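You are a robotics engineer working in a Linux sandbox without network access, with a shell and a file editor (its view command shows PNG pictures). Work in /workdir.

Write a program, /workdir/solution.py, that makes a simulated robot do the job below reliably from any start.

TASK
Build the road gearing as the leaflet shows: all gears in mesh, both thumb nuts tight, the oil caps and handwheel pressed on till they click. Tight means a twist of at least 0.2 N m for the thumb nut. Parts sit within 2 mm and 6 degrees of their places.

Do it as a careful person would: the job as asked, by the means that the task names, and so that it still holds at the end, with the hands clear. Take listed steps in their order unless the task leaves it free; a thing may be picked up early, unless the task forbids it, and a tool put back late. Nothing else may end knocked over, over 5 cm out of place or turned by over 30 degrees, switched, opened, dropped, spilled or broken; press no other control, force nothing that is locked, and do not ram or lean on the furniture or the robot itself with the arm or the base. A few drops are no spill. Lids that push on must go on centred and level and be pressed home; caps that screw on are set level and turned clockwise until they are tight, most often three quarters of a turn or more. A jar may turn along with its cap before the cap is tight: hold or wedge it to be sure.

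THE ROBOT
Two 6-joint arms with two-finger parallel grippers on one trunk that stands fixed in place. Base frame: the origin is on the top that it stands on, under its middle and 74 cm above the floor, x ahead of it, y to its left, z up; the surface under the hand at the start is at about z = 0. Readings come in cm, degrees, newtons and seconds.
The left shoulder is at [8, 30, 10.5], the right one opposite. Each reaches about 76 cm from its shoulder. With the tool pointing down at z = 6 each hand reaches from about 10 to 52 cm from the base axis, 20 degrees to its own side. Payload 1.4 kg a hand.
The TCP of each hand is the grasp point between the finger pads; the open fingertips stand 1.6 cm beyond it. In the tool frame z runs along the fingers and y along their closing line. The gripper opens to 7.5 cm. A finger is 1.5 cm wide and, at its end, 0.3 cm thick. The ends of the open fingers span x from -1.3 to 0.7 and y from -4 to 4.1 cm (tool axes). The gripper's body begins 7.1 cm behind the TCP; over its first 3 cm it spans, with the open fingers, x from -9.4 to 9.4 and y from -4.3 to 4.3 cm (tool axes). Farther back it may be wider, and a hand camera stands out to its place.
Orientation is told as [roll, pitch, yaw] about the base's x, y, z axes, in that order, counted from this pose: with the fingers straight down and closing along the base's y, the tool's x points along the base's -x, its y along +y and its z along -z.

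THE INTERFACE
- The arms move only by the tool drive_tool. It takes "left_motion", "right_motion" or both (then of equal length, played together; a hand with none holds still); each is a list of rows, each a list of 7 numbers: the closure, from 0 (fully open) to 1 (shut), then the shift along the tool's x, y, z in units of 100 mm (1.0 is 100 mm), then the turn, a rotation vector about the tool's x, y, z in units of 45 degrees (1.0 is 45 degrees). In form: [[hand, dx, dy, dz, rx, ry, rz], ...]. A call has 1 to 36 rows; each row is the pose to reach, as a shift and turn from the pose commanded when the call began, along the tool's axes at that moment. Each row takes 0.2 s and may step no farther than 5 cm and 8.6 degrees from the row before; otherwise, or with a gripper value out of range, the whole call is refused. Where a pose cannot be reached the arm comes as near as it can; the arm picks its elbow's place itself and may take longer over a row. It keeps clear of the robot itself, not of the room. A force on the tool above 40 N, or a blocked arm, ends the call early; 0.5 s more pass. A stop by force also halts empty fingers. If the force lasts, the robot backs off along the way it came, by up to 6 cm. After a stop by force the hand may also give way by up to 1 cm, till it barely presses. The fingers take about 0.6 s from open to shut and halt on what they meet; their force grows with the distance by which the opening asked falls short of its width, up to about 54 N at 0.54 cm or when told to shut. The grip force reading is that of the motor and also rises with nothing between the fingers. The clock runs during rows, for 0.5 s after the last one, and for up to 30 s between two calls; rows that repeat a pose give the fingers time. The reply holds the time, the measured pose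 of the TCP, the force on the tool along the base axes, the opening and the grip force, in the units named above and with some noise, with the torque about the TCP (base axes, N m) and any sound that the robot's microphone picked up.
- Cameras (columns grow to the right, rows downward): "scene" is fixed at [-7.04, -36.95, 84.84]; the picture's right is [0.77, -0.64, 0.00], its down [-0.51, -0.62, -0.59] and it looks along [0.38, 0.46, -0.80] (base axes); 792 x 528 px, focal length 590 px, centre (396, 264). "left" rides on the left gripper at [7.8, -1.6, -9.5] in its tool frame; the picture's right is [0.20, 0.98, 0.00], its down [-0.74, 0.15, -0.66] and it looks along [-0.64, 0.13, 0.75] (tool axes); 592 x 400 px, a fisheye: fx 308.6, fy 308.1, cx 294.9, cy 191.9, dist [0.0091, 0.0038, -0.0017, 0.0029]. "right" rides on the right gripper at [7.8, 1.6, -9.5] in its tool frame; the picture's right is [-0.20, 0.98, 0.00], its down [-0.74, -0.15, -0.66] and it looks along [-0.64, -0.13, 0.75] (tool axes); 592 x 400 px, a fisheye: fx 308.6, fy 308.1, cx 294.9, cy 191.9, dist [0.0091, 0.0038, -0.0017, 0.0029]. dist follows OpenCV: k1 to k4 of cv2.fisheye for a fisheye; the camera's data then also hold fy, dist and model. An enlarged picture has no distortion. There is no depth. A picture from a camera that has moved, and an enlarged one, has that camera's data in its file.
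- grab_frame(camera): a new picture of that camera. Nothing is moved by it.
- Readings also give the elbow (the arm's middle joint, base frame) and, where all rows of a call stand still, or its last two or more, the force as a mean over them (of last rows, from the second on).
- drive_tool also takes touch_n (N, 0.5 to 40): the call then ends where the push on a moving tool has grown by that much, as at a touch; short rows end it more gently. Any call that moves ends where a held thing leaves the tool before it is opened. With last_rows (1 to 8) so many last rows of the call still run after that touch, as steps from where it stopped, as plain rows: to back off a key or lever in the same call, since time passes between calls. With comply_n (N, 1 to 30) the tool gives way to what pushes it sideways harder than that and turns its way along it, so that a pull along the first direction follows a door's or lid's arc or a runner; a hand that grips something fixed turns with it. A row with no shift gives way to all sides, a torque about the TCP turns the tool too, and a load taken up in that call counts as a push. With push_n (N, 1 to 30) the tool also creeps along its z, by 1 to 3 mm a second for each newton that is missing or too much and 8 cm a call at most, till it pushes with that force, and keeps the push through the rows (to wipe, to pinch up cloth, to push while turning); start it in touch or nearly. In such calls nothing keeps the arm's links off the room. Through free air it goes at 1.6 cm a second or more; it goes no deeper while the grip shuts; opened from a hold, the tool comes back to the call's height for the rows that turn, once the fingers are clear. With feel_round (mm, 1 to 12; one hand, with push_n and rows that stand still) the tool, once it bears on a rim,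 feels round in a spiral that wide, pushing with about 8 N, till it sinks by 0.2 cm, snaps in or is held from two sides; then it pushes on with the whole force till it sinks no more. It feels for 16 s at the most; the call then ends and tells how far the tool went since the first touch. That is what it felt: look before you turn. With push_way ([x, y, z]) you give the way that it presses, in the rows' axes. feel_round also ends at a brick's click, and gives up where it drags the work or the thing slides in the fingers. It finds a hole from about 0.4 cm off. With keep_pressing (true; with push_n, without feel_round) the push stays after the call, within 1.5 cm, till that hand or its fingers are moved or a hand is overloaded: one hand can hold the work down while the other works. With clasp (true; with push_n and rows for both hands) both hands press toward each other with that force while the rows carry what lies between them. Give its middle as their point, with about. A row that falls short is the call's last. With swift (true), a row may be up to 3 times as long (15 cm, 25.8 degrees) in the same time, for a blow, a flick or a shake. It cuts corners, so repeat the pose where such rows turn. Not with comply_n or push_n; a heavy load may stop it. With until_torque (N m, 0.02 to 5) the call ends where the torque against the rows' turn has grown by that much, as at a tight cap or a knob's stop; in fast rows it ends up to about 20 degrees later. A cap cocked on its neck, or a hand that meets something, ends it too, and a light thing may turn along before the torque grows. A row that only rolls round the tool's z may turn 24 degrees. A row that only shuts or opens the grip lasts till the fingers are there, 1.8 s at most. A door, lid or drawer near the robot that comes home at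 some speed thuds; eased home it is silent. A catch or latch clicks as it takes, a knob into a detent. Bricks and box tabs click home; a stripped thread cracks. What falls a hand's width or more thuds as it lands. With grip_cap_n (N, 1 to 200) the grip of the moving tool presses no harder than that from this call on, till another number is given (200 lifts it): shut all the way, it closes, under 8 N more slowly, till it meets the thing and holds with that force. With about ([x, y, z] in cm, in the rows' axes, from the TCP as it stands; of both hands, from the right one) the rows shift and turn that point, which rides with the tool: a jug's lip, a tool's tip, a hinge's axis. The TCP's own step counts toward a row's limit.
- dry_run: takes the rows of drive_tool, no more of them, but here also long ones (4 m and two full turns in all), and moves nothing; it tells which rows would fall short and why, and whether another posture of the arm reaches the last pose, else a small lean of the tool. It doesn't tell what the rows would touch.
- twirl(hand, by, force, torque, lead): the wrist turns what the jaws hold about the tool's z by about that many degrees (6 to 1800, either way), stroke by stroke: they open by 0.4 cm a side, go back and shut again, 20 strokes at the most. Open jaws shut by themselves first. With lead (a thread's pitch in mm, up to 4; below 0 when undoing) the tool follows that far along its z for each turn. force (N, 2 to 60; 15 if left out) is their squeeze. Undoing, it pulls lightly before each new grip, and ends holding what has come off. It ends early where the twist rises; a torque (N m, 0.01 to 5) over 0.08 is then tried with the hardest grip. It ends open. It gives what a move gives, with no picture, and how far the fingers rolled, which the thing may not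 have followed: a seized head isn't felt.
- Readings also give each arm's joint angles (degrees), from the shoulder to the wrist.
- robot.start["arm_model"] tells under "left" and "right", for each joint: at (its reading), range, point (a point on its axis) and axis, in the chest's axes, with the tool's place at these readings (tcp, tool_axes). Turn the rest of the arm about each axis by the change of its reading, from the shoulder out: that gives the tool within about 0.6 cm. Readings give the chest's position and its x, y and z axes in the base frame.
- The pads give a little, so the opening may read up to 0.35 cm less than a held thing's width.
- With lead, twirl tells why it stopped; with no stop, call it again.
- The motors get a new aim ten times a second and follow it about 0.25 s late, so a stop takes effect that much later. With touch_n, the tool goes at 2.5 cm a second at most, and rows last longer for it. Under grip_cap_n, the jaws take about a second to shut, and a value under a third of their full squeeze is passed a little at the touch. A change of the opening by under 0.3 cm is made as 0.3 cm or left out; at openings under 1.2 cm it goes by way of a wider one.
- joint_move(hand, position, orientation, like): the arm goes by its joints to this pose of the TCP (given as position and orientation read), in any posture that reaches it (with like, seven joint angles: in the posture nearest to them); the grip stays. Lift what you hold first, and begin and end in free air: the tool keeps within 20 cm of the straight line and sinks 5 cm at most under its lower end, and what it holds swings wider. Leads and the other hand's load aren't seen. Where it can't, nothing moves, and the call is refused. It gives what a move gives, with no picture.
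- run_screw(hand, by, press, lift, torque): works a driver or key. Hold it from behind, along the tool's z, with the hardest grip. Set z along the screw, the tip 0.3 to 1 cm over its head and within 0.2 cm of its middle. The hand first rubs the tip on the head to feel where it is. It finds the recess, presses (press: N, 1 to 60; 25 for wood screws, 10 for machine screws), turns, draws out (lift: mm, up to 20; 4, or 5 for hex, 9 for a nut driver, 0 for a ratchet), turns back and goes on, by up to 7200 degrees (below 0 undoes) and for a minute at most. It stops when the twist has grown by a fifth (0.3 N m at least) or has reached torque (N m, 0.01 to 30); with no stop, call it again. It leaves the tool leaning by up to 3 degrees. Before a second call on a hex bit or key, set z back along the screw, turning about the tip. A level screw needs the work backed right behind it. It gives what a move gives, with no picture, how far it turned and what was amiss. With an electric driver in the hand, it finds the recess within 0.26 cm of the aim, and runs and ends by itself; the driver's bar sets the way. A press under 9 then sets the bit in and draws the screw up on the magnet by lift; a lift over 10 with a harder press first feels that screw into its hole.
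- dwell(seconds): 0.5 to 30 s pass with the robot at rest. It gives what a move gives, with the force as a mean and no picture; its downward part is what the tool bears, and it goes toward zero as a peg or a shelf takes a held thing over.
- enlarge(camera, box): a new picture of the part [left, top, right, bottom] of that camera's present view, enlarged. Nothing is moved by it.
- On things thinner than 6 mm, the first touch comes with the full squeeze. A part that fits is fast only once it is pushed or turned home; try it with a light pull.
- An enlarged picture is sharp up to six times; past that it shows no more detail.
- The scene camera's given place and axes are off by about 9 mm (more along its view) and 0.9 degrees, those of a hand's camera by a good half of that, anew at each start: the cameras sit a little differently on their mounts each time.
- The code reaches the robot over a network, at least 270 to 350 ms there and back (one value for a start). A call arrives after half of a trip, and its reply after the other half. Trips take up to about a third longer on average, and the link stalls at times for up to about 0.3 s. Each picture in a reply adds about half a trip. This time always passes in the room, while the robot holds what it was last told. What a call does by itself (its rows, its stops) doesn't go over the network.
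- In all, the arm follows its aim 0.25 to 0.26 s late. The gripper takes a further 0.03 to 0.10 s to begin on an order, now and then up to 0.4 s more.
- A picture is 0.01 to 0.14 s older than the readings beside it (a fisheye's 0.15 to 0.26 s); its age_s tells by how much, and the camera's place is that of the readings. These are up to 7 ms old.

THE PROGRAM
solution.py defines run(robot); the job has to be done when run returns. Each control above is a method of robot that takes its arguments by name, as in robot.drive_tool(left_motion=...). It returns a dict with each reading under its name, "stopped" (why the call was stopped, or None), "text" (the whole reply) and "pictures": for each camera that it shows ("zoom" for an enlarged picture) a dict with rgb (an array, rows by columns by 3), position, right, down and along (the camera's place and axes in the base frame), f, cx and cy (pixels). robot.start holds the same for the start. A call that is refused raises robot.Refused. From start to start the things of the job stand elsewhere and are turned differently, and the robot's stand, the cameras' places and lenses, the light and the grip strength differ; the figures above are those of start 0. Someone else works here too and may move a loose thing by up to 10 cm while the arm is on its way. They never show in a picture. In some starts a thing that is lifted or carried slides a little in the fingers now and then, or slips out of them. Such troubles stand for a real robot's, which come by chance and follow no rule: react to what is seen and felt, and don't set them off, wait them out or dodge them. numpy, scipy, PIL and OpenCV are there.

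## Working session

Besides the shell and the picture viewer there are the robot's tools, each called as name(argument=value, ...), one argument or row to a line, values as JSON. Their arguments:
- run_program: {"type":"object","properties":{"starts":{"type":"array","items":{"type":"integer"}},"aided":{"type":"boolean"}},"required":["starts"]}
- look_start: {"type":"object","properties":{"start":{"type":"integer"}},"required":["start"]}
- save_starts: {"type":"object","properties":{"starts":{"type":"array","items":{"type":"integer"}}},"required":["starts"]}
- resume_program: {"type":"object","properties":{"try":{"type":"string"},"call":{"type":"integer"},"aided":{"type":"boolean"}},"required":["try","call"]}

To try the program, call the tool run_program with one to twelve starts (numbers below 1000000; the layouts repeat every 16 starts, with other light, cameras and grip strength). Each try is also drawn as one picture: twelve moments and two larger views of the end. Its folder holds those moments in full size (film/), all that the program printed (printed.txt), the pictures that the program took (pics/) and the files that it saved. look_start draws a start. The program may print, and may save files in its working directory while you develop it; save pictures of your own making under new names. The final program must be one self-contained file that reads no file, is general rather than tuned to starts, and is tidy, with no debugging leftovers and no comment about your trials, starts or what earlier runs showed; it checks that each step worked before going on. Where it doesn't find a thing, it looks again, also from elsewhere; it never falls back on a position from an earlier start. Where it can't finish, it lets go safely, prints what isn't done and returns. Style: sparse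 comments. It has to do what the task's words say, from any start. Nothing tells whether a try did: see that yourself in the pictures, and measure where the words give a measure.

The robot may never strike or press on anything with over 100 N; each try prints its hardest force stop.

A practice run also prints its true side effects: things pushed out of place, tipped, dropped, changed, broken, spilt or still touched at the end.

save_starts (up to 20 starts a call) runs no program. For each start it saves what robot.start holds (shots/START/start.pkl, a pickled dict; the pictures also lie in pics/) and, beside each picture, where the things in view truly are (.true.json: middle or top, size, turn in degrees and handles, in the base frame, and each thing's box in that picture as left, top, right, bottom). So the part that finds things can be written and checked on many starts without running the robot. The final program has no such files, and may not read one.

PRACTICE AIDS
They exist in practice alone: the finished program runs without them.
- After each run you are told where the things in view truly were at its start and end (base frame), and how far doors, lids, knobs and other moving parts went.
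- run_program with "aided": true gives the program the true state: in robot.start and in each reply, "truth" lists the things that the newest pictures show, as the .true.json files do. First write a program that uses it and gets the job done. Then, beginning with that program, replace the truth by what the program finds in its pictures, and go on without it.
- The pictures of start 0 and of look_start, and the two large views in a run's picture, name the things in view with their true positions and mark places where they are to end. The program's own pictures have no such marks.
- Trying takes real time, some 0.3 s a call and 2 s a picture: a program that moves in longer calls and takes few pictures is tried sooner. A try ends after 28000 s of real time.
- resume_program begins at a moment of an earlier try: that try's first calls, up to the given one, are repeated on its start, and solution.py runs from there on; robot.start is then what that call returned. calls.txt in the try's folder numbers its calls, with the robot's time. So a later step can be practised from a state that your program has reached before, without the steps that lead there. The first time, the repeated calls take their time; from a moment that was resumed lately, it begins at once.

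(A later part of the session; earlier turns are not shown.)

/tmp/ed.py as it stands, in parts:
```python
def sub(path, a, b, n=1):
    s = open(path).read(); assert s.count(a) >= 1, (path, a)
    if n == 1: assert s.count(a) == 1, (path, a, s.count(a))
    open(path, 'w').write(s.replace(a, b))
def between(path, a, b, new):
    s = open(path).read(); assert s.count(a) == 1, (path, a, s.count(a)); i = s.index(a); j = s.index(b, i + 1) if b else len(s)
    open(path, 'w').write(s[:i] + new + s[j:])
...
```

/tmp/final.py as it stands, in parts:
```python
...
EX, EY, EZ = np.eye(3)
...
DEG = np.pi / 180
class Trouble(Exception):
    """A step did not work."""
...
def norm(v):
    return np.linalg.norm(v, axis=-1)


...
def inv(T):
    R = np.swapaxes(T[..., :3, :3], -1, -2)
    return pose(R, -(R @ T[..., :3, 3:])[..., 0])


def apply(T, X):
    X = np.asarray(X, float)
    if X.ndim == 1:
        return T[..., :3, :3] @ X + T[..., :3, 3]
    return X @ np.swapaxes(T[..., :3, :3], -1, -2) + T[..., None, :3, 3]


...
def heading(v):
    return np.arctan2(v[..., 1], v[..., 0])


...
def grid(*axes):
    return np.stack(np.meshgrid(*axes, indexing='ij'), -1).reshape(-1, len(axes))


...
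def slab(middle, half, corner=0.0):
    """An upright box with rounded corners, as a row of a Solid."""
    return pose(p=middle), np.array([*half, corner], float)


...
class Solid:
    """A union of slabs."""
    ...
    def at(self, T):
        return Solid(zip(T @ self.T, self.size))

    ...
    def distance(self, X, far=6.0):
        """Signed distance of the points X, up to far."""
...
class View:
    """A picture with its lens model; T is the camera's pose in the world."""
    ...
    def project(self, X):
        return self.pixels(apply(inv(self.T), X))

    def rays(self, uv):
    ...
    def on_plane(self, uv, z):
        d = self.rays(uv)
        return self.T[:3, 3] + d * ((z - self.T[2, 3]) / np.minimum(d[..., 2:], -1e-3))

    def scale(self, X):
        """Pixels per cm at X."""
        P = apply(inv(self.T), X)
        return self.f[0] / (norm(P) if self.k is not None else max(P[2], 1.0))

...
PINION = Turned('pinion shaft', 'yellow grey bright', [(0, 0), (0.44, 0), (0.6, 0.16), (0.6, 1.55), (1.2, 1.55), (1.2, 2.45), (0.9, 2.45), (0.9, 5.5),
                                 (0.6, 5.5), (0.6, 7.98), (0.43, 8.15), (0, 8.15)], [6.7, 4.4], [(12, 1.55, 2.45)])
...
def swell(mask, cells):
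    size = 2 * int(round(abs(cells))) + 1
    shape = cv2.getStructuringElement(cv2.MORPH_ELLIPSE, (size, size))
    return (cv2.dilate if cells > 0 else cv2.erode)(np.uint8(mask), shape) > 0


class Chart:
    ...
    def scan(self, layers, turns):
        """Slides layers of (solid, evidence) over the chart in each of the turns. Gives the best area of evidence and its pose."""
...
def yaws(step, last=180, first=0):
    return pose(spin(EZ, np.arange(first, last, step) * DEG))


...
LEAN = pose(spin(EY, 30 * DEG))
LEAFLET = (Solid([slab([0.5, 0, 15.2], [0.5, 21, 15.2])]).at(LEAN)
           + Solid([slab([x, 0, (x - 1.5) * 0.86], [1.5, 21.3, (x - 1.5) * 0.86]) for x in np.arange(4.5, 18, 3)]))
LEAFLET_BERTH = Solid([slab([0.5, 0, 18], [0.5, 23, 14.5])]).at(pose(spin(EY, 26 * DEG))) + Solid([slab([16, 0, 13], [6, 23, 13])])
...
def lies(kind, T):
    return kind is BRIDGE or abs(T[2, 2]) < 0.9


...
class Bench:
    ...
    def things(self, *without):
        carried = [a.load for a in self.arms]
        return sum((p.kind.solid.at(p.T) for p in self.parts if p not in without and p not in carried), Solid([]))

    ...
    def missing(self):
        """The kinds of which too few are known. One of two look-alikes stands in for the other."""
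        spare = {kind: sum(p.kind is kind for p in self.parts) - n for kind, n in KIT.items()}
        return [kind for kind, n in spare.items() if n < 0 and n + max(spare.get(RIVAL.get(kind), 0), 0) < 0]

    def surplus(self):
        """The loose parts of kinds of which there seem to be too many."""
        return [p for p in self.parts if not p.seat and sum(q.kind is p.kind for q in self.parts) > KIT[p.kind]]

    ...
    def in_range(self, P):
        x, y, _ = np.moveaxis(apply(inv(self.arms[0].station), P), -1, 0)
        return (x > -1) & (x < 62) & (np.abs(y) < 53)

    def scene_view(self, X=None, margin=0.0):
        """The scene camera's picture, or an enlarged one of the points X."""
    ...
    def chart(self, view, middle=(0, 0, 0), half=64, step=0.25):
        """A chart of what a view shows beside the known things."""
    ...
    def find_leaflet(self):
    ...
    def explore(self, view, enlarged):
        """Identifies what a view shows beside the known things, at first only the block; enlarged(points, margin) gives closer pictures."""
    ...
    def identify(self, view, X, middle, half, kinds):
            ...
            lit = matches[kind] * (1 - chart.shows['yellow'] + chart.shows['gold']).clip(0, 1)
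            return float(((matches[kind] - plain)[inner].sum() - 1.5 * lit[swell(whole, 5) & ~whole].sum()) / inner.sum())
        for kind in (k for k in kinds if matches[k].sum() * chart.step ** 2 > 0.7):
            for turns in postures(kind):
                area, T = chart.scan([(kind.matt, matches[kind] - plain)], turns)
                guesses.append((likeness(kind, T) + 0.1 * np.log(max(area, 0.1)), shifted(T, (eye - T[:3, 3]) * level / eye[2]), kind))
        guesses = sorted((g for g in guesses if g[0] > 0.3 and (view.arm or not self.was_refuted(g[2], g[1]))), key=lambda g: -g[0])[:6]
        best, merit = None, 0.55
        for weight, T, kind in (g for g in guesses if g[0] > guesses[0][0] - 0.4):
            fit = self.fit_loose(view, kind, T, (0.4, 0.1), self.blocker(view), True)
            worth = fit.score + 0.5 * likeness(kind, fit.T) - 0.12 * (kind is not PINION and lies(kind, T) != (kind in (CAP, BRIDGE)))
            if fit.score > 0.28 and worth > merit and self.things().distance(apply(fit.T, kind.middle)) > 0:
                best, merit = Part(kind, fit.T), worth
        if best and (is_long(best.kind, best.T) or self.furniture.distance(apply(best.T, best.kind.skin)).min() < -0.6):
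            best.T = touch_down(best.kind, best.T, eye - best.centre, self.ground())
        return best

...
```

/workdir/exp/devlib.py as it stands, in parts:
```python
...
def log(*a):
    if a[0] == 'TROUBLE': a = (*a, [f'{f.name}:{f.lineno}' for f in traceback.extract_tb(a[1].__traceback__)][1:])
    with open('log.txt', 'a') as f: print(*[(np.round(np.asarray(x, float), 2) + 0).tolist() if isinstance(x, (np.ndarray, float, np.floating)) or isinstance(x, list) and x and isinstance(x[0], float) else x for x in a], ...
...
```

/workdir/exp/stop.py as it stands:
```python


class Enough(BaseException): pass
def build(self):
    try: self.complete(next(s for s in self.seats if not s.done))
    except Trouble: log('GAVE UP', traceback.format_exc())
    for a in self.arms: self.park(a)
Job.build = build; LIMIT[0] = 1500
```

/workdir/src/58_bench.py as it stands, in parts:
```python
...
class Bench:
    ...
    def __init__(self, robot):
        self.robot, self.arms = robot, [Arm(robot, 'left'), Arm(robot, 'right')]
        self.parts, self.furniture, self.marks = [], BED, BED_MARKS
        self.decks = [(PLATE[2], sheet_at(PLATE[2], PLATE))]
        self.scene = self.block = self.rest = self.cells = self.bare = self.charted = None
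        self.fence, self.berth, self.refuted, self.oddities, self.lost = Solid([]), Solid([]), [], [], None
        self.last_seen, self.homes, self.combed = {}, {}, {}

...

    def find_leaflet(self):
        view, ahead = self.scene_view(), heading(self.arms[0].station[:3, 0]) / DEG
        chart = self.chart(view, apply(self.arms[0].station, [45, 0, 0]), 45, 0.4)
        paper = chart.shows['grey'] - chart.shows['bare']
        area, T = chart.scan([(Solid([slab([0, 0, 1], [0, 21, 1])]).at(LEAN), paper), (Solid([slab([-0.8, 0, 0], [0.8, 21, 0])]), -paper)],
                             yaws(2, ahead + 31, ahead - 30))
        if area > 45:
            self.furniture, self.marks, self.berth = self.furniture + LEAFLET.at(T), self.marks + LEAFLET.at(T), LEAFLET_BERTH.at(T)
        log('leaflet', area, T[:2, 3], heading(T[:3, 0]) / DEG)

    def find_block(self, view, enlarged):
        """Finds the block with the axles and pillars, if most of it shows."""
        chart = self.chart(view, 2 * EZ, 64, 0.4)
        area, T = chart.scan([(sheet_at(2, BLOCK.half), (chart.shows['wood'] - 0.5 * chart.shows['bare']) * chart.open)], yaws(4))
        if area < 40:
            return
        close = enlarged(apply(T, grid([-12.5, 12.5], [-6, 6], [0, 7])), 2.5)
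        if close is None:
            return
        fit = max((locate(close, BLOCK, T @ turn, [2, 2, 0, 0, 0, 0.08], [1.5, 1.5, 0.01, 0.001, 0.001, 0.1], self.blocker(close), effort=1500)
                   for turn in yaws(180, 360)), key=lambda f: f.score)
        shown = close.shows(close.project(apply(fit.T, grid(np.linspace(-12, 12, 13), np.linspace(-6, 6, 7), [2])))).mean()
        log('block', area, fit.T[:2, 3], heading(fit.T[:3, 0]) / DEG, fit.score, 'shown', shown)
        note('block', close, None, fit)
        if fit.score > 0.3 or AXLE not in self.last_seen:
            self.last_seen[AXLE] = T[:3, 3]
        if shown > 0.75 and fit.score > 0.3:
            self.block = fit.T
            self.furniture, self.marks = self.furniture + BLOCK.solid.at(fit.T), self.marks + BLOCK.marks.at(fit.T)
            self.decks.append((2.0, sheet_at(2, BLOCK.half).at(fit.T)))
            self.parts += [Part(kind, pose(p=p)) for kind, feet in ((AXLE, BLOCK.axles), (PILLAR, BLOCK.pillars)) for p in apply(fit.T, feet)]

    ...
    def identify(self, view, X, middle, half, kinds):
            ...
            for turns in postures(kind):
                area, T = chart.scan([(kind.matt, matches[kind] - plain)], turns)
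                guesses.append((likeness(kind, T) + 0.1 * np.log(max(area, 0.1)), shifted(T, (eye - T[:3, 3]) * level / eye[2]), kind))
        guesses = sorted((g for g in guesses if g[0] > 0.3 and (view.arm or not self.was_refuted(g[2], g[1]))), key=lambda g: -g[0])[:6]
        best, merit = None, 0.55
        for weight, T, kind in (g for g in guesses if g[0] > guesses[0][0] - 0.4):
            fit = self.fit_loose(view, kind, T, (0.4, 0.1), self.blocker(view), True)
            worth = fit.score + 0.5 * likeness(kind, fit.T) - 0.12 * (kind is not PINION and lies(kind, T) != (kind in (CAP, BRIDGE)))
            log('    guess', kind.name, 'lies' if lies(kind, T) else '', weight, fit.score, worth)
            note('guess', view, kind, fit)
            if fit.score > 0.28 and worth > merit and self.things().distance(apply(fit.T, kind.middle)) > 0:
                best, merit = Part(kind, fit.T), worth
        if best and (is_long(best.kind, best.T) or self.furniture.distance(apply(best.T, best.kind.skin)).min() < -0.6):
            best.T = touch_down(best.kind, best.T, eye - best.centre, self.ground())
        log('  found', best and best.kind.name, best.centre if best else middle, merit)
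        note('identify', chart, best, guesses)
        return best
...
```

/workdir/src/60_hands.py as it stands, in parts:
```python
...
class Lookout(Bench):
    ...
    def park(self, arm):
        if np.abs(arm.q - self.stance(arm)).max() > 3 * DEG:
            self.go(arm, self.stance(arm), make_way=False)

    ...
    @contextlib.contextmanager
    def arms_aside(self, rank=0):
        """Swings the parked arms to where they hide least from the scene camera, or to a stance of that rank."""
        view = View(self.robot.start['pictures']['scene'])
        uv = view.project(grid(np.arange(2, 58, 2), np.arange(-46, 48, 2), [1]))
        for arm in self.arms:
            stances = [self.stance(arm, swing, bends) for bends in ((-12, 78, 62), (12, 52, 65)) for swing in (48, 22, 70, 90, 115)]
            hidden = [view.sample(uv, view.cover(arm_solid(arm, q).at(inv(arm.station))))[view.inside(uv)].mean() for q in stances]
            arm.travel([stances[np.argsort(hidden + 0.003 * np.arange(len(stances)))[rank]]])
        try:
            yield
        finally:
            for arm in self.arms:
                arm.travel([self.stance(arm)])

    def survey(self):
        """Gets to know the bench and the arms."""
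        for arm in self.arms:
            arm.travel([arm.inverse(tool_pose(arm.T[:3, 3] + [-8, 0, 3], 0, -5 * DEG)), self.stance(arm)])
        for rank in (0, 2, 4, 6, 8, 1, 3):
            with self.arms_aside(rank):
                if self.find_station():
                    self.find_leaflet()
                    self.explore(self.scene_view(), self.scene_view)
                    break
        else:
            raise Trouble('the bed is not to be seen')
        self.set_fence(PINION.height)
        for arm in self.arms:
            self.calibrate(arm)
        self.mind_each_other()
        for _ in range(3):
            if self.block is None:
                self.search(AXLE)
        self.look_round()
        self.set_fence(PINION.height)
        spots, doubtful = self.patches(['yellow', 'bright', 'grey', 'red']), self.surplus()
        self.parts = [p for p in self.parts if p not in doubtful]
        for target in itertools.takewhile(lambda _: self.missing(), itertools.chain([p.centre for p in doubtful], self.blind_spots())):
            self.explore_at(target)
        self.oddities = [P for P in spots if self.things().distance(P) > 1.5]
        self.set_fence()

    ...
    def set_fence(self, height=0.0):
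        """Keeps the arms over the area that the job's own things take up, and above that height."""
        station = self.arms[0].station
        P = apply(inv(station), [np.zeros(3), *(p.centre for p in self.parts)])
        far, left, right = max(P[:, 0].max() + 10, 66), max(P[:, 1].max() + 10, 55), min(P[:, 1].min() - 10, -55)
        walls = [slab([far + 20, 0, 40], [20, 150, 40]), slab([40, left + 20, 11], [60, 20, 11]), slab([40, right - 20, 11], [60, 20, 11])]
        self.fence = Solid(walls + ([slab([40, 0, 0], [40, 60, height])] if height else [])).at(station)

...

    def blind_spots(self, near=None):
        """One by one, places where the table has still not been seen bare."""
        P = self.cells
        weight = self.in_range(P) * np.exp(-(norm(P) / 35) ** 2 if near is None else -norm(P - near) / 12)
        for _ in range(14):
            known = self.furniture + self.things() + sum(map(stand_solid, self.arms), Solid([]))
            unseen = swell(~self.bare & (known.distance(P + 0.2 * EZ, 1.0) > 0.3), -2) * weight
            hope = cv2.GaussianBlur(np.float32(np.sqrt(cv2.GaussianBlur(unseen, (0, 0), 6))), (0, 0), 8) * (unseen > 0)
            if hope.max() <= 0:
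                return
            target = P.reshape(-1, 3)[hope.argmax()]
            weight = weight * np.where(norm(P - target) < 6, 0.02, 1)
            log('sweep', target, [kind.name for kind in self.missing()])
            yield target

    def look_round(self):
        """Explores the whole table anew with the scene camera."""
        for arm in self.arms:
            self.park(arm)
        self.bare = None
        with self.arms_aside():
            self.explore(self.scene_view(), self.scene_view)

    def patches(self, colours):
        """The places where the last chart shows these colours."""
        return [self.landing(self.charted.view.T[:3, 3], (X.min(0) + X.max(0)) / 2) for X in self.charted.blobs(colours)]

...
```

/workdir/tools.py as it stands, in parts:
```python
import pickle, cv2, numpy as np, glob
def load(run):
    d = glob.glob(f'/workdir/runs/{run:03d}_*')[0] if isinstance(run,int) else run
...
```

View /workdir/v/a.png

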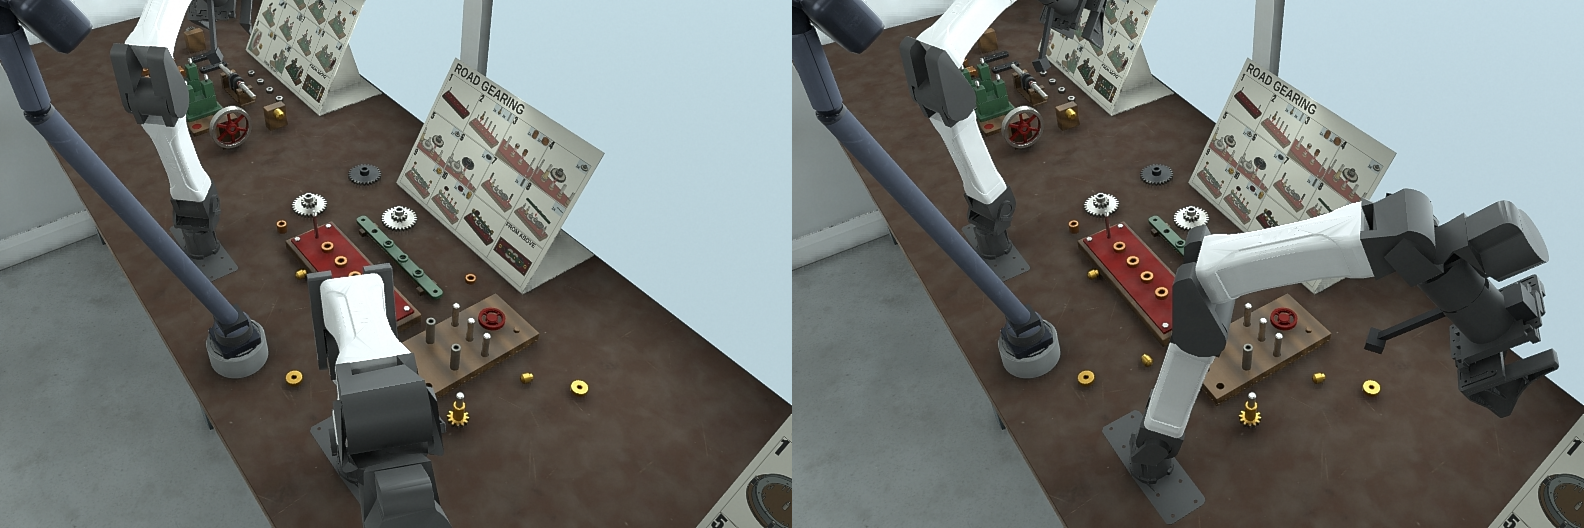

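```bash
cd /workdir; for r in runs/029_* runs/036_* runs/038_* runs/035_*; do echo -n "$(basename $r): "; sed '/CHECKPOINT/q' $r/log.txt | grep -c '^sweep' | tr '\n' ' '; sed '/CHECKPOINT/q' $r/log.txt | grep '^sweep' | head -1 | cut -d']' -f2- ; echo; done | grep -v '^$'; cat exp/t1.py; cat exp/full.py; cat src/25_solid.py | head -60
```

```text
029_start224: 1  []
029_start225: 0 
029_start226: 9  ['pinion shaft', 'thumb nut', 'handwheel', 'oil cap']
029_start227: 2  ['double gear']
029_start228: 14  ['pinion shaft', 'double gear', 'thumb nut']
029_start230: 3  ['double gear', 'final drive gear']
029_start231: 1  []
029_start232: 1  []
036_start225: 13  ['pinion shaft', 'double gear']
036_start233: 6  ['double gear']
036_start234: 1  []
036_start235: 7  ['pinion shaft', 'short spacer']
036_start236: 1  []
036_start237: 3  ['double gear']
036_start238: 6  ['thumb nut']
036_start239: 6  ['pinion shaft', 'double gear', 'thumb nut']
038_start15: 10  ['oil cap']
038_start2: 2  ['double gear']
038_start4: 2  ['double gear']
038_start5: 14  ['short spacer', 'double gear', 'bearing bridge', 'oil cap']
035_start2: 2  ['double gear']
035_start4: 2  ['double gear']
035_start5: 6  ['short spacer', 'double gear', 'bearing bridge', 'oil cap']
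035_start9: 1  []
# mock run of the whole job with vision stubbed out by the truth
import sys,os; from mock import make
from lay import things as _things
D=f'/tmp/mk{os.getpid()}'; os.makedirs(D,exist_ok=True); os.chdir(D)
G=globals(); exec(compile(open('/workdir/solution.py').read(),'/workdir/solution.py','exec'),G)
LIMIT[0]=1e9
def locate(view,kind,T,*a,**k): return Fit(T,None,1,100,.6)
def tooth_phase(*a): return 0,1
Lookout.sight=lambda *a:None
def note(*a): pass
def checkpoint(*a): pass
def truth(s):
    L=_things(s); y0=max(t['centre'][1] for t in L if t['name']=='pillar')+21.95 if sum(t['name']=='pillar' for t in L)==2 else {5:4.4}.get(s,-.6 if s in(4,6,9,11,14,15) else 9.4)
    y0={5:4.4}.get(s,-.6 if s in(4,6,9,11,14,15) else 9.4); out=[]
    extra=pickle.load(open(f'/workdir/runs/016_start{s}/scene.pkl','rb'))['views'][0]['reply']['truth'] if os.path.exists(f'/workdir/runs/016_start{s}') else []
    for t in L+extra:
        k=KINDS_BY_NAME[t['name']]; c=np.add(t['centre'],[-25.5,-y0-.05,0])
        if k in(AXLE,PILLAR) or any(p.kind is k and norm(c-p.centre)<1.2 for p in out): continue
        if k is BRIDGE: T=pose(spin(EZ,(t['yaw']+90)*DEG),[c[0],c[1],t['foot_top_z'][0]])
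        elif t['tilt']>20: T=pose(spin(EZ,t['yaw']*DEG)@spin(EY,t['tilt']*DEG),c)@pose(p=-k.middle)
        else: T=pose(p=[c[0],c[1],t['foot_top_z'][0]])
        out.append(Part(k,T))
    return out,y0
def survey(self):
    self.parts,y0=truth(S)
    for a in self.arms: a.station=pose(p=[-25.5,-y0,0])
    B=self.block=pose(p=[7.5,-25.4,0]); self.rest=pose(p=[11,.45,0])
    self.furniture=BED+BLOCK.solid.at(B)+REST.at(self.rest)+LEAFLET.at(pose(p=[24.5,.6,0]))
    self.berth=LEAFLET_BERTH.at(pose(p=[24.5,.6,0]))
    self.parts+=[Part(k,pose(p=p)) for k,f in((AXLE,BLOCK.axles),(PILLAR,BLOCK.pillars)) for p in apply(B,f)]
    if WHEEL in self.missing(): self.parts.append(Part(WHEEL,pose(p=[17,-28.9,2])))
    rng=np.random.default_rng(S)
    for _ in range(200):
        for k in self.missing():
            T=pose(p=[rng.uniform(-15,22),rng.uniform(-38,30),0])@postures(k)[k is CAP][rng.integers(len(postures(k)[k is CAP]))]
            if (self.furniture+self.things()+stand_solid(self.arms[0])+stand_solid(self.arms[1])).distance(apply(T,k.skin)).min()>1.5: self.parts.append(Part(k,T)); log('INVENTED',k.name)
    m=np.arange(-256,257)*.25; self.cells=np.stack([*np.meshgrid(m,m),np.zeros((513,513))],-1)
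    self.bare=self.in_range(self.cells)&((self.furniture+self.things()).distance(self.cells+.1*EZ)>.5)
    self.set_fence(); self.mind_each_other()
    for a in self.arms: a.travel([a.inverse(tool_pose(a.T[:3,3]+[-8,0,3],0,-5*DEG)),self.stance(a)])
Lookout.survey=survey
def search(self,kind): raise SystemExit('search '+kind.name)
Lookout.search=search
_grip=Arm.grip
def grip(self,opening,squeeze=None):
    R=self.robot.r; R.width[self.name]=0
    if opening==0: R.width[self.name]=WIDTH[0]-.1
    R.r[self.name+'_moment']=[0,0,.4*(squeeze==200)]
    return _grip(self,opening,squeeze)
Arm.grip=grip; WIDTH=[0]
_f=Hands.fetch
def fetch(self,plan): WIDTH[0]=plan.width; return _f(self,plan)
Hands.fetch=fetch
_st=Job.start_thread
def start_thread(self,*a): _st(self,*a); return True
Job.start_thread=start_thread
_tr=Arm.trace; N=[0]
def atrace(self,*a,**k):
    r=_tr(self,*a,**k)
    if 'until_torque' in k:
        N[0]+=1
        if N[0]%11==0: return 'torque'
    return r
Arm.trace=atrace
_sc=Job.screw
def screw(self,seat): WIDTH[0]=2.72; N[0]=0; _sc(self,seat)
Job.screw=screw
_lean=Arm.lean
def lean(self,q,p,f): self.clicked=max(f)>3; return _lean(self,q,p,np.multiply(f,.1 if max(f)>3 else .7))
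Arm.lean=lean
_plan=Hands.plan
def plan(self,parts,seat):
    r=_plan(self,parts,seat)
    if r is None:
        Pk(open(f'/tmp/noplan_{S}.pkl','wb')).dump(self)
        for p in parts:
            g=grasps_of(p.kind); so=self.solid(p)
            log('WHY',p.kind.name,p.centre,'axis',p.T[:3,2],'takes',[(w.arm.name,sorted(set(g.pitch[w.cost<np.inf].tolist()))) for w in self.takes(p,so)],'puts',[(a.name,sorted(set(g.pitch[way_to_hold(a,p.kind,seat.T,so,seat.entry-seat.z+1.5,.8).cost<np.inf].tolist()))) for a in self.arms])
    return r
Hands.plan=plan
_fr=find_route
def find_route(arm,goal,solid,margin=1.3):
    r=_fr(arm,goal,solid,margin)
    if r is None:
        E=np.array([arm.q,goal]); log('WHY route',arm.name,E/DEG,arm.forward(goal)[:3,3],'room',room(arm,E,solid,max(arm.gap,arm.opening),True),'own',self_room(arm,E,arm.gap),'slack',arm.slack(E)/DEG)
        Pk(open(f'/tmp/noroute_{S}.pkl','wb')).dump((arm,goal,solid,margin))
    return r
for S in map(int,sys.argv[1:]):
    open('log.txt','w').close(); t=time.time()
    try: run(make(G,S))
    except SystemExit as e: log('EXIT',e)
    os.system(f'cp log.txt /tmp/mock_{S}.txt'); print('== start',S,round(time.time()-t),flush=True)
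    os.system("grep -E -A14 'TROUBLE.*Traceback|^Traceback|WATCHDOG' log.txt | grep -v '^  ' | head -5; echo relays $(grep -c RELAY log.txt); grep -E 'RESCUE|TROUBLE|EXIT|END|WHY' log.txt | uniq | head -5 | cut -c1-160")
def inventory(job): log('PARTS', [(p.kind.name, p.centre.round(1).tolist(), 'lies' if lies(p.kind, p.T) else '') for p in job.parts if not p.seat], 'missing', [k.name for k in job.missing()])
_complete = Job.complete
def complete(self, seat):
    k = self.seats.index(seat); checkpoint(self, k)
    if k == 0: inventory(self)
    _complete(self, seat)
Job.complete = complete
def resumed(robot):
    lines = [l.split() for l in open('/workdir/resume.txt') if l.strip()]
    line = min(lines, key=lambda l: abs(float(l[1]) - robot.start['t']) if len(l) > 1 else 0); path = line[0]
    job = restore(robot, path); robot.n = job.calls
    if len(line) > 2:
        for a in job.arms: a.reply = robot.start; a.command = a.reading(); a.opening = a.gap; a.fix = np.eye(4)
        p = job.loose(next(s for s in job.seats if not s.done).kind)[0]; p.T = pose(p=[float(line[2]), float(line[3]), 0]); job.forget(p)
    robot.start = dict(pickle.load(open(os.path.dirname(path) + '/start.pkl', 'rb')))
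    pickle.dump(robot.start, open('start.pkl', 'wb'))
    return job
def run(robot):
    robot = Counted(robot)
    try:
        if robot.start.get('t', 0) > 5:
            job = resumed(robot)
        else:
            job = Job(robot); pickle.dump({k: v for k, v in robot.start.items()}, open('start.pkl', 'wb'))
        JOB[0] = job
        job.build(); checkpoint(job, 'end')
        log('END', 'ALL DONE' if all(s.done for s in job.seats) else 'NOT DONE', 't', robot.t, 'calls', robot.n)
    except Exception: log(traceback.format_exc())
    save(); signal.setitimer(signal.ITIMER_REAL, 0)
# ---------------------------------------------------------------- solids

def slab(middle, half, corner=0.0):
    """An upright box with rounded corners, as a row of a Solid."""
    return pose(p=middle), np.array([*half, corner], float)


def drum(radius, low, high, x=0.0, y=0.0):
    return slab([x, y, (low + high) / 2], [radius, radius, (high - low) / 2], radius)


class Solid:
    """A union of slabs."""

    def __init__(self, slabs):
        self.slabs = list(slabs)
        self.T = np.array([s[0] for s in self.slabs]).reshape(-1, 4, 4)
        self.size = np.array([s[1] for s in self.slabs]).reshape(-1, 4)

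    def __add__(self, other):
        return Solid(self.slabs + other.slabs)

    def at(self, T):
        return Solid(zip(T @ self.T, self.size))

    def widened(self, by):
        return Solid(zip(self.T, np.maximum(self.size + by * np.array([1, 1, 0, 1]), 0)))

    def corners(self):
        for T, (x, y, z, r) in zip(self.T, self.size):
            n = ring(around(12) + 0.26)
            rim = np.sign(n) * [x - r, y - r, 0] + 1.03 * r * n
            yield apply(T, np.concatenate([rim - z * EZ, rim + z * EZ]))

    def distance(self, X, far=6.0):
        """Signed distance of the points X, up to far."""
        P = np.asarray(X, np.float32).reshape(-1, 3).T.copy()
        out = np.full(P.shape[1], far, np.float32)
        reach = (np.abs(self.T[:, :3, :3]) @ self.size[:, :3, None])[..., 0] + far
        low, high = self.T[:, :3, 3] - reach, self.T[:, :3, 3] + reach
        for k in np.flatnonzero((low < P.max(1, initial=-1e6)).all(1) & (high > P.min(1, initial=1e6)).all(1)):
            near = np.flatnonzero((P[2] < high[k, 2]) & (P[1] > low[k, 1]) & (P[1] < high[k, 1])
                                  & (P[0] > low[k, 0]) & (P[0] < high[k, 0]))
            T, (x, y, z, r) = self.T[k].astype(np.float32), self.size[k].astype(np.float32)
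            a, b, c = np.abs(T[:3, :3].T @ (P[:, near] - T[:3, 3:]))
            out[near] = np.minimum(out[near], corner_distance(corner_distance(a - x + r, b - y + r) - r, c - z))
        return out.reshape(np.shape(X)[:-1])


def corner_distance(a, b):
    return np.sqrt(np.maximum(a, 0) ** 2 + np.maximum(b, 0) ** 2) + np.minimum(np.maximum(a, b), 0)


# ---------------------------------------------------------------- the hand, in the tool frame

FULL_GAP, TIP, FRONT = 7.5, 1.6, 0.63


def finger_back(z):
    return np.interp(z, [-5.4, -4.8, -3.7, -2, 0, TIP], [-9.6, -7.5, -5.6, -3.7, -1.9, -0.55])
```

```bash
cd /workdir; diff -rq src bak/src_l; ./py - <<'EOF'
from ed import *
sub(B, '''    def find_leaflet(self):
        view, ahead''', '''    def find_leaflet(self, least):
        """Finds the leaflet's stand by the best sight of it so far. False if that shows less than least of its lower edge."""
        view, ahead''')
between(B, "        area, T = chart.scan([(Solid([slab([0, 0, 1], [0, 21, 1])])", "    def find_block", '''        layers = (Solid([slab([0, 0, 1], [0, 21, 1])]).at(LEAN), paper), (Solid([slab([-0.8, 0, 0], [0.8, 21, 0])]), -paper)
        self.glimpses.append(chart.scan(layers, yaws(2, ahead + 31, ahead - 30)))
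        area, T = max(self.glimpses, key=lambda glimpse: glimpse[0])
        if area > least:
            self.furniture, self.marks, self.berth = self.furniture + LEAFLET.at(T), self.marks + LEAFLET.at(T), LEAFLET_BERTH.at(T)
        log('leaflet', area, T[:2, 3], heading(T[:3, 0]) / DEG)
        return area > least

''')
sub(B, "self.last_seen, self.homes, self.combed = {}, {}, {}", "self.last_seen, self.homes, self.combed, self.glimpses = {}, {}, {}, []")
sub(H, '''    def arms_aside(self, rank=0):
        """Swings the parked arms to where they hide least from the scene camera, or to a stance of that rank."""
        view = View(self.robot.start['pictures']['scene'])
        uv = view.project(grid(np.arange(2, 58, 2), np.arange(-46, 48, 2), [1]))
''', '''    def arms_aside(self, rank=0, points=None):
        """Swings the parked arms to where they hide least of the table, or these points, from the scene camera; or to a stance of that rank."""
        view = View(self.robot.start['pictures']['scene'])
        uv = view.project(grid(np.arange(2, 58, 2), np.arange(-46, 48, 2), [1]) if points is None else apply(inv(self.arms[0].station), points))
''')
sub(H, "                    self.find_leaflet()\n", "                    found = self.find_leaflet(90)\n")
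sub(H, '''            raise Trouble('the bed is not to be seen')
''', '''            raise Trouble('the bed is not to be seen')
        for rank, least in enumerate((90, 75, 60, 15)):
            if not found:
                with self.arms_aside(rank, apply(self.glimpses[-1][1], grid([0], np.arange(-26, 27), [1]))):
                    found = self.find_leaflet(least)
''')
sub(H, '''        self.look_round()
        self.set_fence(PINION.height)
        spots, doubtful = self.patches(['yellow', 'bright', 'grey', 'red']), self.surplus()
''', '''        spots = []
        for again in (False, True):
            if self.missing():
                self.look_round(again)
                spots += self.patches(['yellow', 'bright', 'grey', 'red'])
        self.set_fence(PINION.height)
        doubtful = self.surplus()
''')
between(H, "    def blind_spots(self", "        for _ in range(14):", '''    def unseen(self):
        """The cells where the table has still not been seen bare."""
        known = self.furniture + self.things() + sum(map(stand_solid, self.arms), Solid([]))
        return swell(~self.bare & (known.distance(self.cells + 0.2 * EZ, 1.0) > 0.3), -2) & self.in_range(self.cells)

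    def blind_spots(self, near=None):
        """One by one, the unseen places that may hide most."""
        P = self.cells
        weight = np.exp(-(norm(P) / 35) ** 2 if near is None else -norm(P - near) / 12)
''')
sub(H, '''            known = self.furniture + self.things() + sum(map(stand_solid, self.arms), Solid([]))
            unseen = swell(~self.bare & (known.distance(P + 0.2 * EZ, 1.0) > 0.3), -2) * weight
''', '''            unseen = self.unseen() * weight
''')
between(H, "    def look_round(self):", "    def patches", '''    def look_round(self, again=False):
        """Explores the whole table anew with the scene camera; or again, for what the arms hid."""
        for arm in self.arms:
            self.park(arm)
        if not again:
            self.bare = None
        with self.arms_aside(0, self.cells[self.unseen() & (norm(self.cells) < 45)][::7] + EZ if again else None):
            self.explore(self.scene_view(), self.scene_view)

''')
EOF
grep -n 'on_plane' src/*.py | head; sed -n '/def survey/,/def mind_each/p' src/60_hands.py; cat exp/ed.py
```

```text
src/30_view.py:40:    def on_plane(self, uv, z):
src/cam.py:41:    def on_plane(self, uv, z):
    def survey(self):
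        """Gets to know the bench and the arms."""
        for arm in self.arms:
            arm.travel([arm.inverse(tool_pose(arm.T[:3, 3] + [-8, 0, 3], 0, -5 * DEG)), self.stance(arm)])
        for rank in (0, 2, 4, 6, 8, 1, 3):
            with self.arms_aside(rank):
                if self.find_station():
                    found = self.find_leaflet(90)
                    self.explore(self.scene_view(), self.scene_view)
                    break
        else:
            raise Trouble('the bed is not to be seen')
        for rank, least in enumerate((90, 75, 60, 15)):
            if not found:
                with self.arms_aside(rank, apply(self.glimpses[-1][1], grid([0], np.arange(-26, 27), [1]))):
                    found = self.find_leaflet(least)
        self.set_fence(PINION.height)
        for arm in self.arms:
            self.calibrate(arm)
        self.mind_each_other()
        for _ in range(3):
            if self.block is None:
                self.search(AXLE)
        spots = []
        for again in (False, True):
            if self.missing():
                self.look_round(again)
                spots += self.patches(['yellow', 'bright', 'grey', 'red'])
        self.set_fence(PINION.height)
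        doubtful = self.surplus()
        self.parts = [p for p in self.parts if p not in doubtful]
        for target in itertools.takewhile(lambda _: self.missing(), itertools.chain([p.centre for p in doubtful], self.blind_spots())):
            self.explore_at(target)
        self.oddities = [P for P in spots if self.things().distance(P) > 1.5]
        self.set_fence()

    def mind_each_other(self):
def sub(path, a, b, n=1):
    s = open(path).read(); assert s.count(a) >= 1, (path, a)
    if n == 1: assert s.count(a) == 1, (path, a, s.count(a))
    open(path, 'w').write(s.replace(a, b))
def between(path, a, b, new):
    s = open(path).read(); assert s.count(a) == 1, (path, a, s.count(a)); i = s.index(a); j = s.index(b, i + 1) if b else len(s)
    open(path, 'w').write(s[:i] + new + s[j:])
A, P, B, H, J, K, V, C, S, D = ('/workdir/src/%s.py' % n for n in ('50_arm', '55_plan', '58_bench', '60_hands', '70_job', '45_parts', '30_view', '57_chart', '25_solid', '40_bed'))
```

```bash
cd /workdir; sed -n 36,46p src/30_view.py; grep -n 'on_plane' exp/*.py tools.py | wc -l; sed -n 710,720p runs/036_start239/calls.txt; grep -n 'CHECKPOINT 14' -A22 runs/036_start239/log.txt | cut -c1-150; grep -H 'TROUBLE' runs/029_*/log.txt runs/036_*/log.txt | grep -i 'left the\|slid\|slip\|shifted\|dropped' | cut -c1-130 | sort | uniq -c | head -20
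```

```text
            s = a * a
            a = d / (1 + s * (k[0] + s * (k[1] + s * (k[2] + s * k[3]))))
        return np.concatenate([q * (np.sin(a) / d)[..., None], np.cos(a)[..., None]], -1) @ self.T[:3, :3].T

    def on_plane(self, uv, z):
        d = self.rays(uv)
        return self.T[:3, 3] + d * ((z - self.T[2, 3]) / np.minimum(d[..., 2:], -1e-3))

    def scale(self, X):
        """Pixels per cm at X."""
        P = apply(inv(self.T), X)
1
710 1610.2 s drive_tool
711 1612.0 s drive_tool
712 1614.3 s drive_tool
713 1617.2 s drive_tool
714 1618.6 s drive_tool
715 1620.0 s drive_tool
716 1622.1 s drive_tool
717 1626.0 s drive_tool
718 1626.5 s grab_frame
719 1627.1 s enlarge
720 1629.4 s drive_tool
620:CHECKPOINT 14 call 705 t 1598.4 real 1220
621-MOUNT handwheel 8.14 right cost 0.58 from [14.77, -27.61, 2.91] to [0.0, 8.14, 9.3] slant [17.77, 18.0] t 1598.4
622-   #211 look
623-  look [0.57] [-0.16, -0.35, -0.29]
624-  descent [0.04, 0.05, 0.05] F [0.1, -0.3, 0.6]
625-  gap 4.73 of 4.8 force 26.8 [-1.0, -0.1, 0.2]
626-  stopped: stopped in row 7 (right hand): the held thing left the tool; the commanded pose is now the measured one [-0.4, 0.1, -0.2]
627-TROUBLE the handwheel slipped out of the fingers  ['advance:2606', 'insert:2632', 'go:1827', 'travel:969', 'follow:960', 'play:955', 'drive:939']
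628-   #212 explore
629-    guess handwheel  0.84 0.44 0.73
630-  found handwheel [14.69, -13.52, 0.89] 0.73
631-  found None [14.62, -13.38, 0.0] 0.55
632-  bed 75 0.82
633-  bridge 61 0.68
634-  sight [0.03, 0.09, -0.26] [0.1, 0.52, 0.12]
635-   #214 sight
636-  bed 46 0.92
637-  bridge 16 1.0
638-  sight [-0.09, -0.04, -0.1] [0.01, -0.18, 0.23]
639-   #215 sight
640-  bed 0 0.0
641-  bridge 0 0.0
642-  sight [0.0, 0.0, 0.0] [0.0, 0.0, 0.0]
      1 runs/029_start224/log.txt:TROUBLE the pillar slipped out of the fingers  ['advance:2539', 'insert:2565', 'go:1795', 'travel:960', 
      2 runs/029_start230/log.txt:TROUBLE the bearing bridge slipped out of the fingers  ['advance:2539', 'insert:2565', 'go:1795', 'trave
      1 runs/029_start230/log.txt:TROUBLE the pillar slipped out of the fingers  ['advance:2536', 'fetch:2351', 'lift:980', 'trace:969', '
      1 runs/029_start232/log.txt:TROUBLE the bearing bridge slipped out of the fingers  ['advance:2539', 'insert:2565', 'go:1795', 'trave
      1 runs/029_start232/log.txt:TROUBLE the double gear slipped out of the fingers  ['advance:2539', 'insert:2565', 'go:1795', 'travel:9
      5 runs/036_start225/log.txt:TROUBLE the bearing bridge has shifted too far in the fingers  ['advance:2606', 'insert:2639']
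      1 runs/036_start225/log.txt:TROUBLE the bearing bridge slipped out of the fingers  ['advance:2606', 'insert:2632', 'go:1827', 'trave
      1 runs/036_start236/log.txt:TROUBLE the pillar slipped out of the fingers  ['advance:2606', 'insert:2632', 'go:1827', 'travel:969', 
      1 runs/036_start237/log.txt:TROUBLE the bearing bridge slipped out of the fingers  ['advance:2603', 'fetch:2410', 'lift:989', 'trace
      1 runs/036_start237/log.txt:TROUBLE the oil cap has shifted too far in the fingers  ['advance:2606', 'insert:2639']
      1 runs/036_start238/log.txt:TROUBLE the oil cap has shifted too far in the fingers  ['advance:2606', 'insert:2639']
      1 runs/036_start239/log.txt:TROUBLE the handwheel slipped out of the fingers  ['advance:2603', 'fetch:2410', 'lift:989', 'trace:978'
      1 runs/036_start239/log.txt:TROUBLE the handwheel slipped out of the fingers  ['advance:2606', 'insert:2632', 'go:1827', 'travel:969
```

```bash
cd /workdir; ./py - <<'EOF'
from ed import *
between(V, "    def on_plane(self", "    def scale(self", "")
sub(B, "        for weight, T, kind in (g for g in guesses if g[0] > guesses[0][0] - 0.4):", "        for _, T, kind in (g for g in guesses if g[0] > guesses[0][0] - 0.4):")
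sub(B, "'lies' if lies(kind, T) else '', weight, fit.score, worth)", "'lies' if lies(kind, T) else '', fit.score, worth)")
EOF
grep -n 'def rays' -B1 -A3 src/30_view.py | head; grep -c 'rays(' src/[0-9]*.py | grep -v ':0'; ./final /tmp/final.py; ./mk exp/full.py exp/stop.py; cat resume.txt
```

```text
28-
29:    def rays(self, uv):
30-        q = (np.asarray(uv, float) - self.c) / self.f
31-        if self.k is None:
32-            return unit(np.concatenate([q, np.ones_like(q[..., :1])], -1)) @ self.T[:3, :3].T
src/30_view.py:1
unused in rim_grasps {'kind'}
unused in edges {'step', 'eye'}
once: ['run', '__add__']
undefined: set() lines 2945 widest 154
/workdir/runs/036_start239/state_14.pkl 1622 14.7 -13.5
/workdir/runs/036_start225/state_11.pkl 812 7.3 0
```

```bash
cd /workdir; grep -n 'rays' src/[0-9]*.py | cut -c1-140; grep -n 'def edges' -A3 src/[0-9]*.py | cut -c1-160
```

```text
src/30_view.py:29:    def rays(self, uv):
src/45_parts.py:178:        rays = X[:, None] + RAY_STEPS[:, None] * unit(eye - X)[:, None]
src/45_parts.py:179:        keep = ~kind.contains(rays[:, :34]).any(1)
src/45_parts.py:181:            keep[keep] = ~blocked(apply(T, rays[keep])).any(1)
src/45_parts.py:195:    rays = X[:, None] + RAY_STEPS[:, None] * unit(eye - X)[:, None]
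src/45_parts.py:196:    keep = ~kind.contains(rays[:, 2:34]).any(1) & ~blocked(apply(T, rays)).any(1)
src/45_parts.py:84:    def edges(self, eye, step):
src/45_parts.py-85-        parts = [turned_edges(self.outline, eye, step, self.roots)]
src/45_parts.py-86-        for n, low, high in self.wheels[:1]:
src/45_parts.py-87-            near, back = (high - 0.03, low + 0.06) if eye[2] > low else (low + 0.03, high - 0.06)
--
src/45_parts.py:107:    def edges(self, eye, step):
src/45_parts.py-108-        t, y = around(24) + np.pi / 24, np.linspace(-12.9, 12.7, int(np.clip(12 / step, 24, 70)))
src/45_parts.py-109-        rim = np.concatenate([np.sign(ring(t)) * (self.half - 0.8) + 0.8 * ring(t) + self.middle[1] * EY, grid([-1.2, 1.2], y, [0])])
src/45_parts.py-110-        along = np.concatenate([ring(t + np.pi / 2), np.tile(EY, (2 * len(y), 1))])
--
src/45_parts.py:130:    def edges(self, eye, step):
src/45_parts.py-131-        long, short = grid(np.linspace(-12, 12, 40), [-6, 6], [2]), grid([-12.5, 12.5], np.linspace(-5.6, 5.6, 20), [2])
src/45_parts.py-132-        parts = [(long, np.tile(EX, (80, 1))), (short, np.tile(EY, (40, 1)))] + [circle_edges(c, 0.7, 18) for c in self.holes]
src/45_parts.py-133-        return map(np.concatenate, zip(*parts))
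```

resume_program(
  try="036_start239",
  call=716,
)

```text
start 239: the program ran to its end; ended at 1789 s after 85 calls; force stops 0; side effects: none; picture: runs/039_start239/film.png
truly, at the start (base frame, cm): stub axle middle [34.5, -21.8, 3.7], turned -90.0 degrees; stub axle middle [34.5, -26.0, 3.7], turned -90.0 degrees; stub axle middle [34.5, -30.2, 3.7], turned -90.0 degrees; pinion shaft middle [30.6, -19.8, 3.0], turned -44.0 degrees; short spacer middle [42.4, 17.5, 0.5], turned 134.0 degrees; tall spacer middle [43.8, 2.7, 1.0], turned -146.0 degrees; double gear middle [2.5, 10.9, 1.6], turned 85.0 degrees; double gear middle [32.7, 24.5, 1.6], turned 157.0 degrees; final drive gear middle [43.5, 32.9, 1.1], turned 3.0 degrees; bearing bridge middle [33.6, 1.9, 1.4], turned 96.0 degrees; pillar middle [28.5, -22.5, 4.6], turned -90.0 degrees; pillar middle [28.5, -29.5, 4.6], turned -90.0 degrees; thumb nut middle [44.6, -12.1, 0.7], turned 76.0 degrees; thumb nut middle [4.3, -15.9, 0.7], turned 92.0 degrees; oil cap middle [16.3, -6.1, 0.9], turned 63.0 degrees; oil cap middle [13.9, -9.7, 0.9], turned -167.0 degrees
truly, at the end (base frame, cm): stub axle middle [25.5, -7.7, 5.3], turned -145.0 degrees; stub axle middle [25.5, -2.6, 5.3], turned -1.0 degrees; stub axle middle [25.5, 2.6, 5.3], turned 147.0 degrees; pinion shaft middle [25.5, 7.7, 6.2], turned 152.0 degrees; double gear middle [25.6, -2.6, 6.2], turned -175.0 degrees; double gear middle [25.5, 2.6, 5.2], turned 114.0 degrees; final drive gear middle [25.6, -7.7, 6.7], turned 24.0 degrees; bearing bridge middle [25.5, -0.6, 8.5], turned -90.0 degrees; pillar middle [25.5, -13.2, 5.2], turned 61.0 degrees; pillar middle [25.5, 12.0, 5.2], turned 60.0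 degrees; thumb nut middle [25.5, 12.0, 9.3], turned -114.0 degrees; thumb nut middle [25.5, -13.2, 9.3], turned 4.0 degrees; oil cap middle [16.3, -6.1, 0.9], turned 63.0 degrees; oil cap middle [13.9, -9.7, 0.9], turned -167.0 degrees; oil cap middle [28.5, -33.4, 0.9], turned -93.0 degrees; handwheel middle [25.5, 7.7, 10.1], turned -15.0 degrees
```

```bash
cd /workdir; grep -v '^   #\|^  bed\|^  bridge\|^  sight\|guess' runs/039_start239/log.txt | cut -c1-170 | head -50; ./py - <<'EOF'
from ed import *
s=open(V).read(); i=s.index("    def rays(self"); j=s.index("    def scale(self"); print(s[i:j])
EOF
grep -n '\.rays(' exp/*.py tools.py | cut -d: -f1 | uniq | tr '\n' ' '
```

```text
CHECKPOINT 14 call 705 t 0 real 1170
  found handwheel [14.74, -13.49, 0.91] 0.72
  found None [14.62, -13.38, 0.0] 0.55
EXAMINE handwheel [14.74, -13.49, 0.91] found 1.52 [14.73, -13.42, 0.92] tilt 180.0 True
RESCUE 0.0 handwheel opening 5.6 width 4.8
RELAY handwheel 8.14 right cost 2.63 from [14.73, -13.42, 0.92] to None slant [1.68] t 1636.8
  look [0.6] [0.03, 0.06, -0.27]
  descent [-0.02, -0.02, 0.02] F [-0.5, -0.2, 0.7]
  gap 4.73 of 4.8 force 26.0 [-0.2, 0.0, -0.7]
  hold 0.54 foot [-0.04, 0.01, 0.07] turn [0.07, -0.66, 0.0]
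PASS handwheel right at [11.57, 1.29, 24.09] axis [-0.05, 1.0, 0.08] grasps 14 t 1663.2
  spot 0.57 [-0.2, 0.36, 0.08, 1.1, 1.81, 0.0]
  near [-0.07, -0.03, -4.05]
  spot 0.58 [0.1, -0.05, -0.01, -0.22, -0.46, 0.0]
  near [0.06, -0.06, -2.13]
  spot 0.6 [0.05, -0.01, -0.03, -0.13, -0.35, 0.0]
  near [0.08, 0.01, 0.01]
  spot 0.6 [0.0, -0.03, -0.07, 0.18, -0.1, 0.0]
  near [-0.11, 0.06, 0.03]
  gap 4.73 of 4.8 4.73
  hold 0.57 foot [-0.2, -0.01, -0.06] turn [0.28, 0.14, 0.03]
  hold 0.53 foot [-0.02, 0.0, 0.02] turn [0.07, -0.27, 0.01]
  stopped: stopped in row 7 (left hand): the force on the tool changed by as much as was asked; the commanded pose now lies on the row's line, as far along as th [0.2, -0
  lower [0.02, -0.06, -0.03] F [0.2, -0.1, -0.1] M [0.0, 0.0, 0.01]
MOUNT handwheel 8.14 left cost 0.29 from [-12.98, 7.94, 0.92] to [0.0, 8.14, 9.3] slant [12.0, 12.0] t 1720.1
  look [0.57] [0.34, -0.07, -0.07]
  descent [0.04, 0.02, 0.06] F [-1.5, -0.7, 1.1]
  gap 4.66 of 4.8 force 25.9 [-0.1, -0.2, 0.7]
  hold 0.56 foot [-0.18, -0.01, 0.03] turn [0.16, -0.27, -0.03]
  at [[-0.04, -0.01, 0.0]]
  stopped: stopped in row 7 (left hand): the force on the tool changed by as much as was asked; the commanded pose now lies on the row's line, as far along as th [-0.9, 0
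  lower [-0.09, -0.09, 0.12] F [-0.9, 0.4, -0.7] M [0.02, -0.04, -0.01]
  hold 0.56 foot [-0.01, 0.0, 0.02] turn [0.09, 0.05, -0.02]
  placed [-0.04, 0.03, 0.02] tilt 0.37 0.59
PRESS handwheel left 2.93 t 1759.1
  lean 4 [0.02, 0.02, 0.12] [0.1, 0.6, 6.5] False
  lean 8 [0.07, 0.07, 0.1] [1.3, 0.0, 11.5] False
   HEARD snap call 784
  lean 12 [0.1, 0.18, -0.05] [1.7, 0.0, 15.7] True
  placed [-0.02, 0.05, -0.08] tilt 0.28 0.56
CHECKPOINT end call 790 t 1789.2 real 1306
END NOT DONE t 1789.2 calls 790
    def rays(self, uv):
        q = (np.asarray(uv, float) - self.c) / self.f
        if self.k is None:
            return unit(np.concatenate([q, np.ones_like(q[..., :1])], -1)) @ self.T[:3, :3].T
        d = np.maximum(norm(q), 1e-9)
        a, k = d, self.k
        for _ in range(5):
            s = a * a
            a = d / (1 + s * (k[0] + s * (k[1] + s * (k[2] + s * k[3]))))
        return np.concatenate([q * (np.sin(a) / d)[..., None], np.cos(a)[..., None]], -1) @ self.T[:3, :3].T
```

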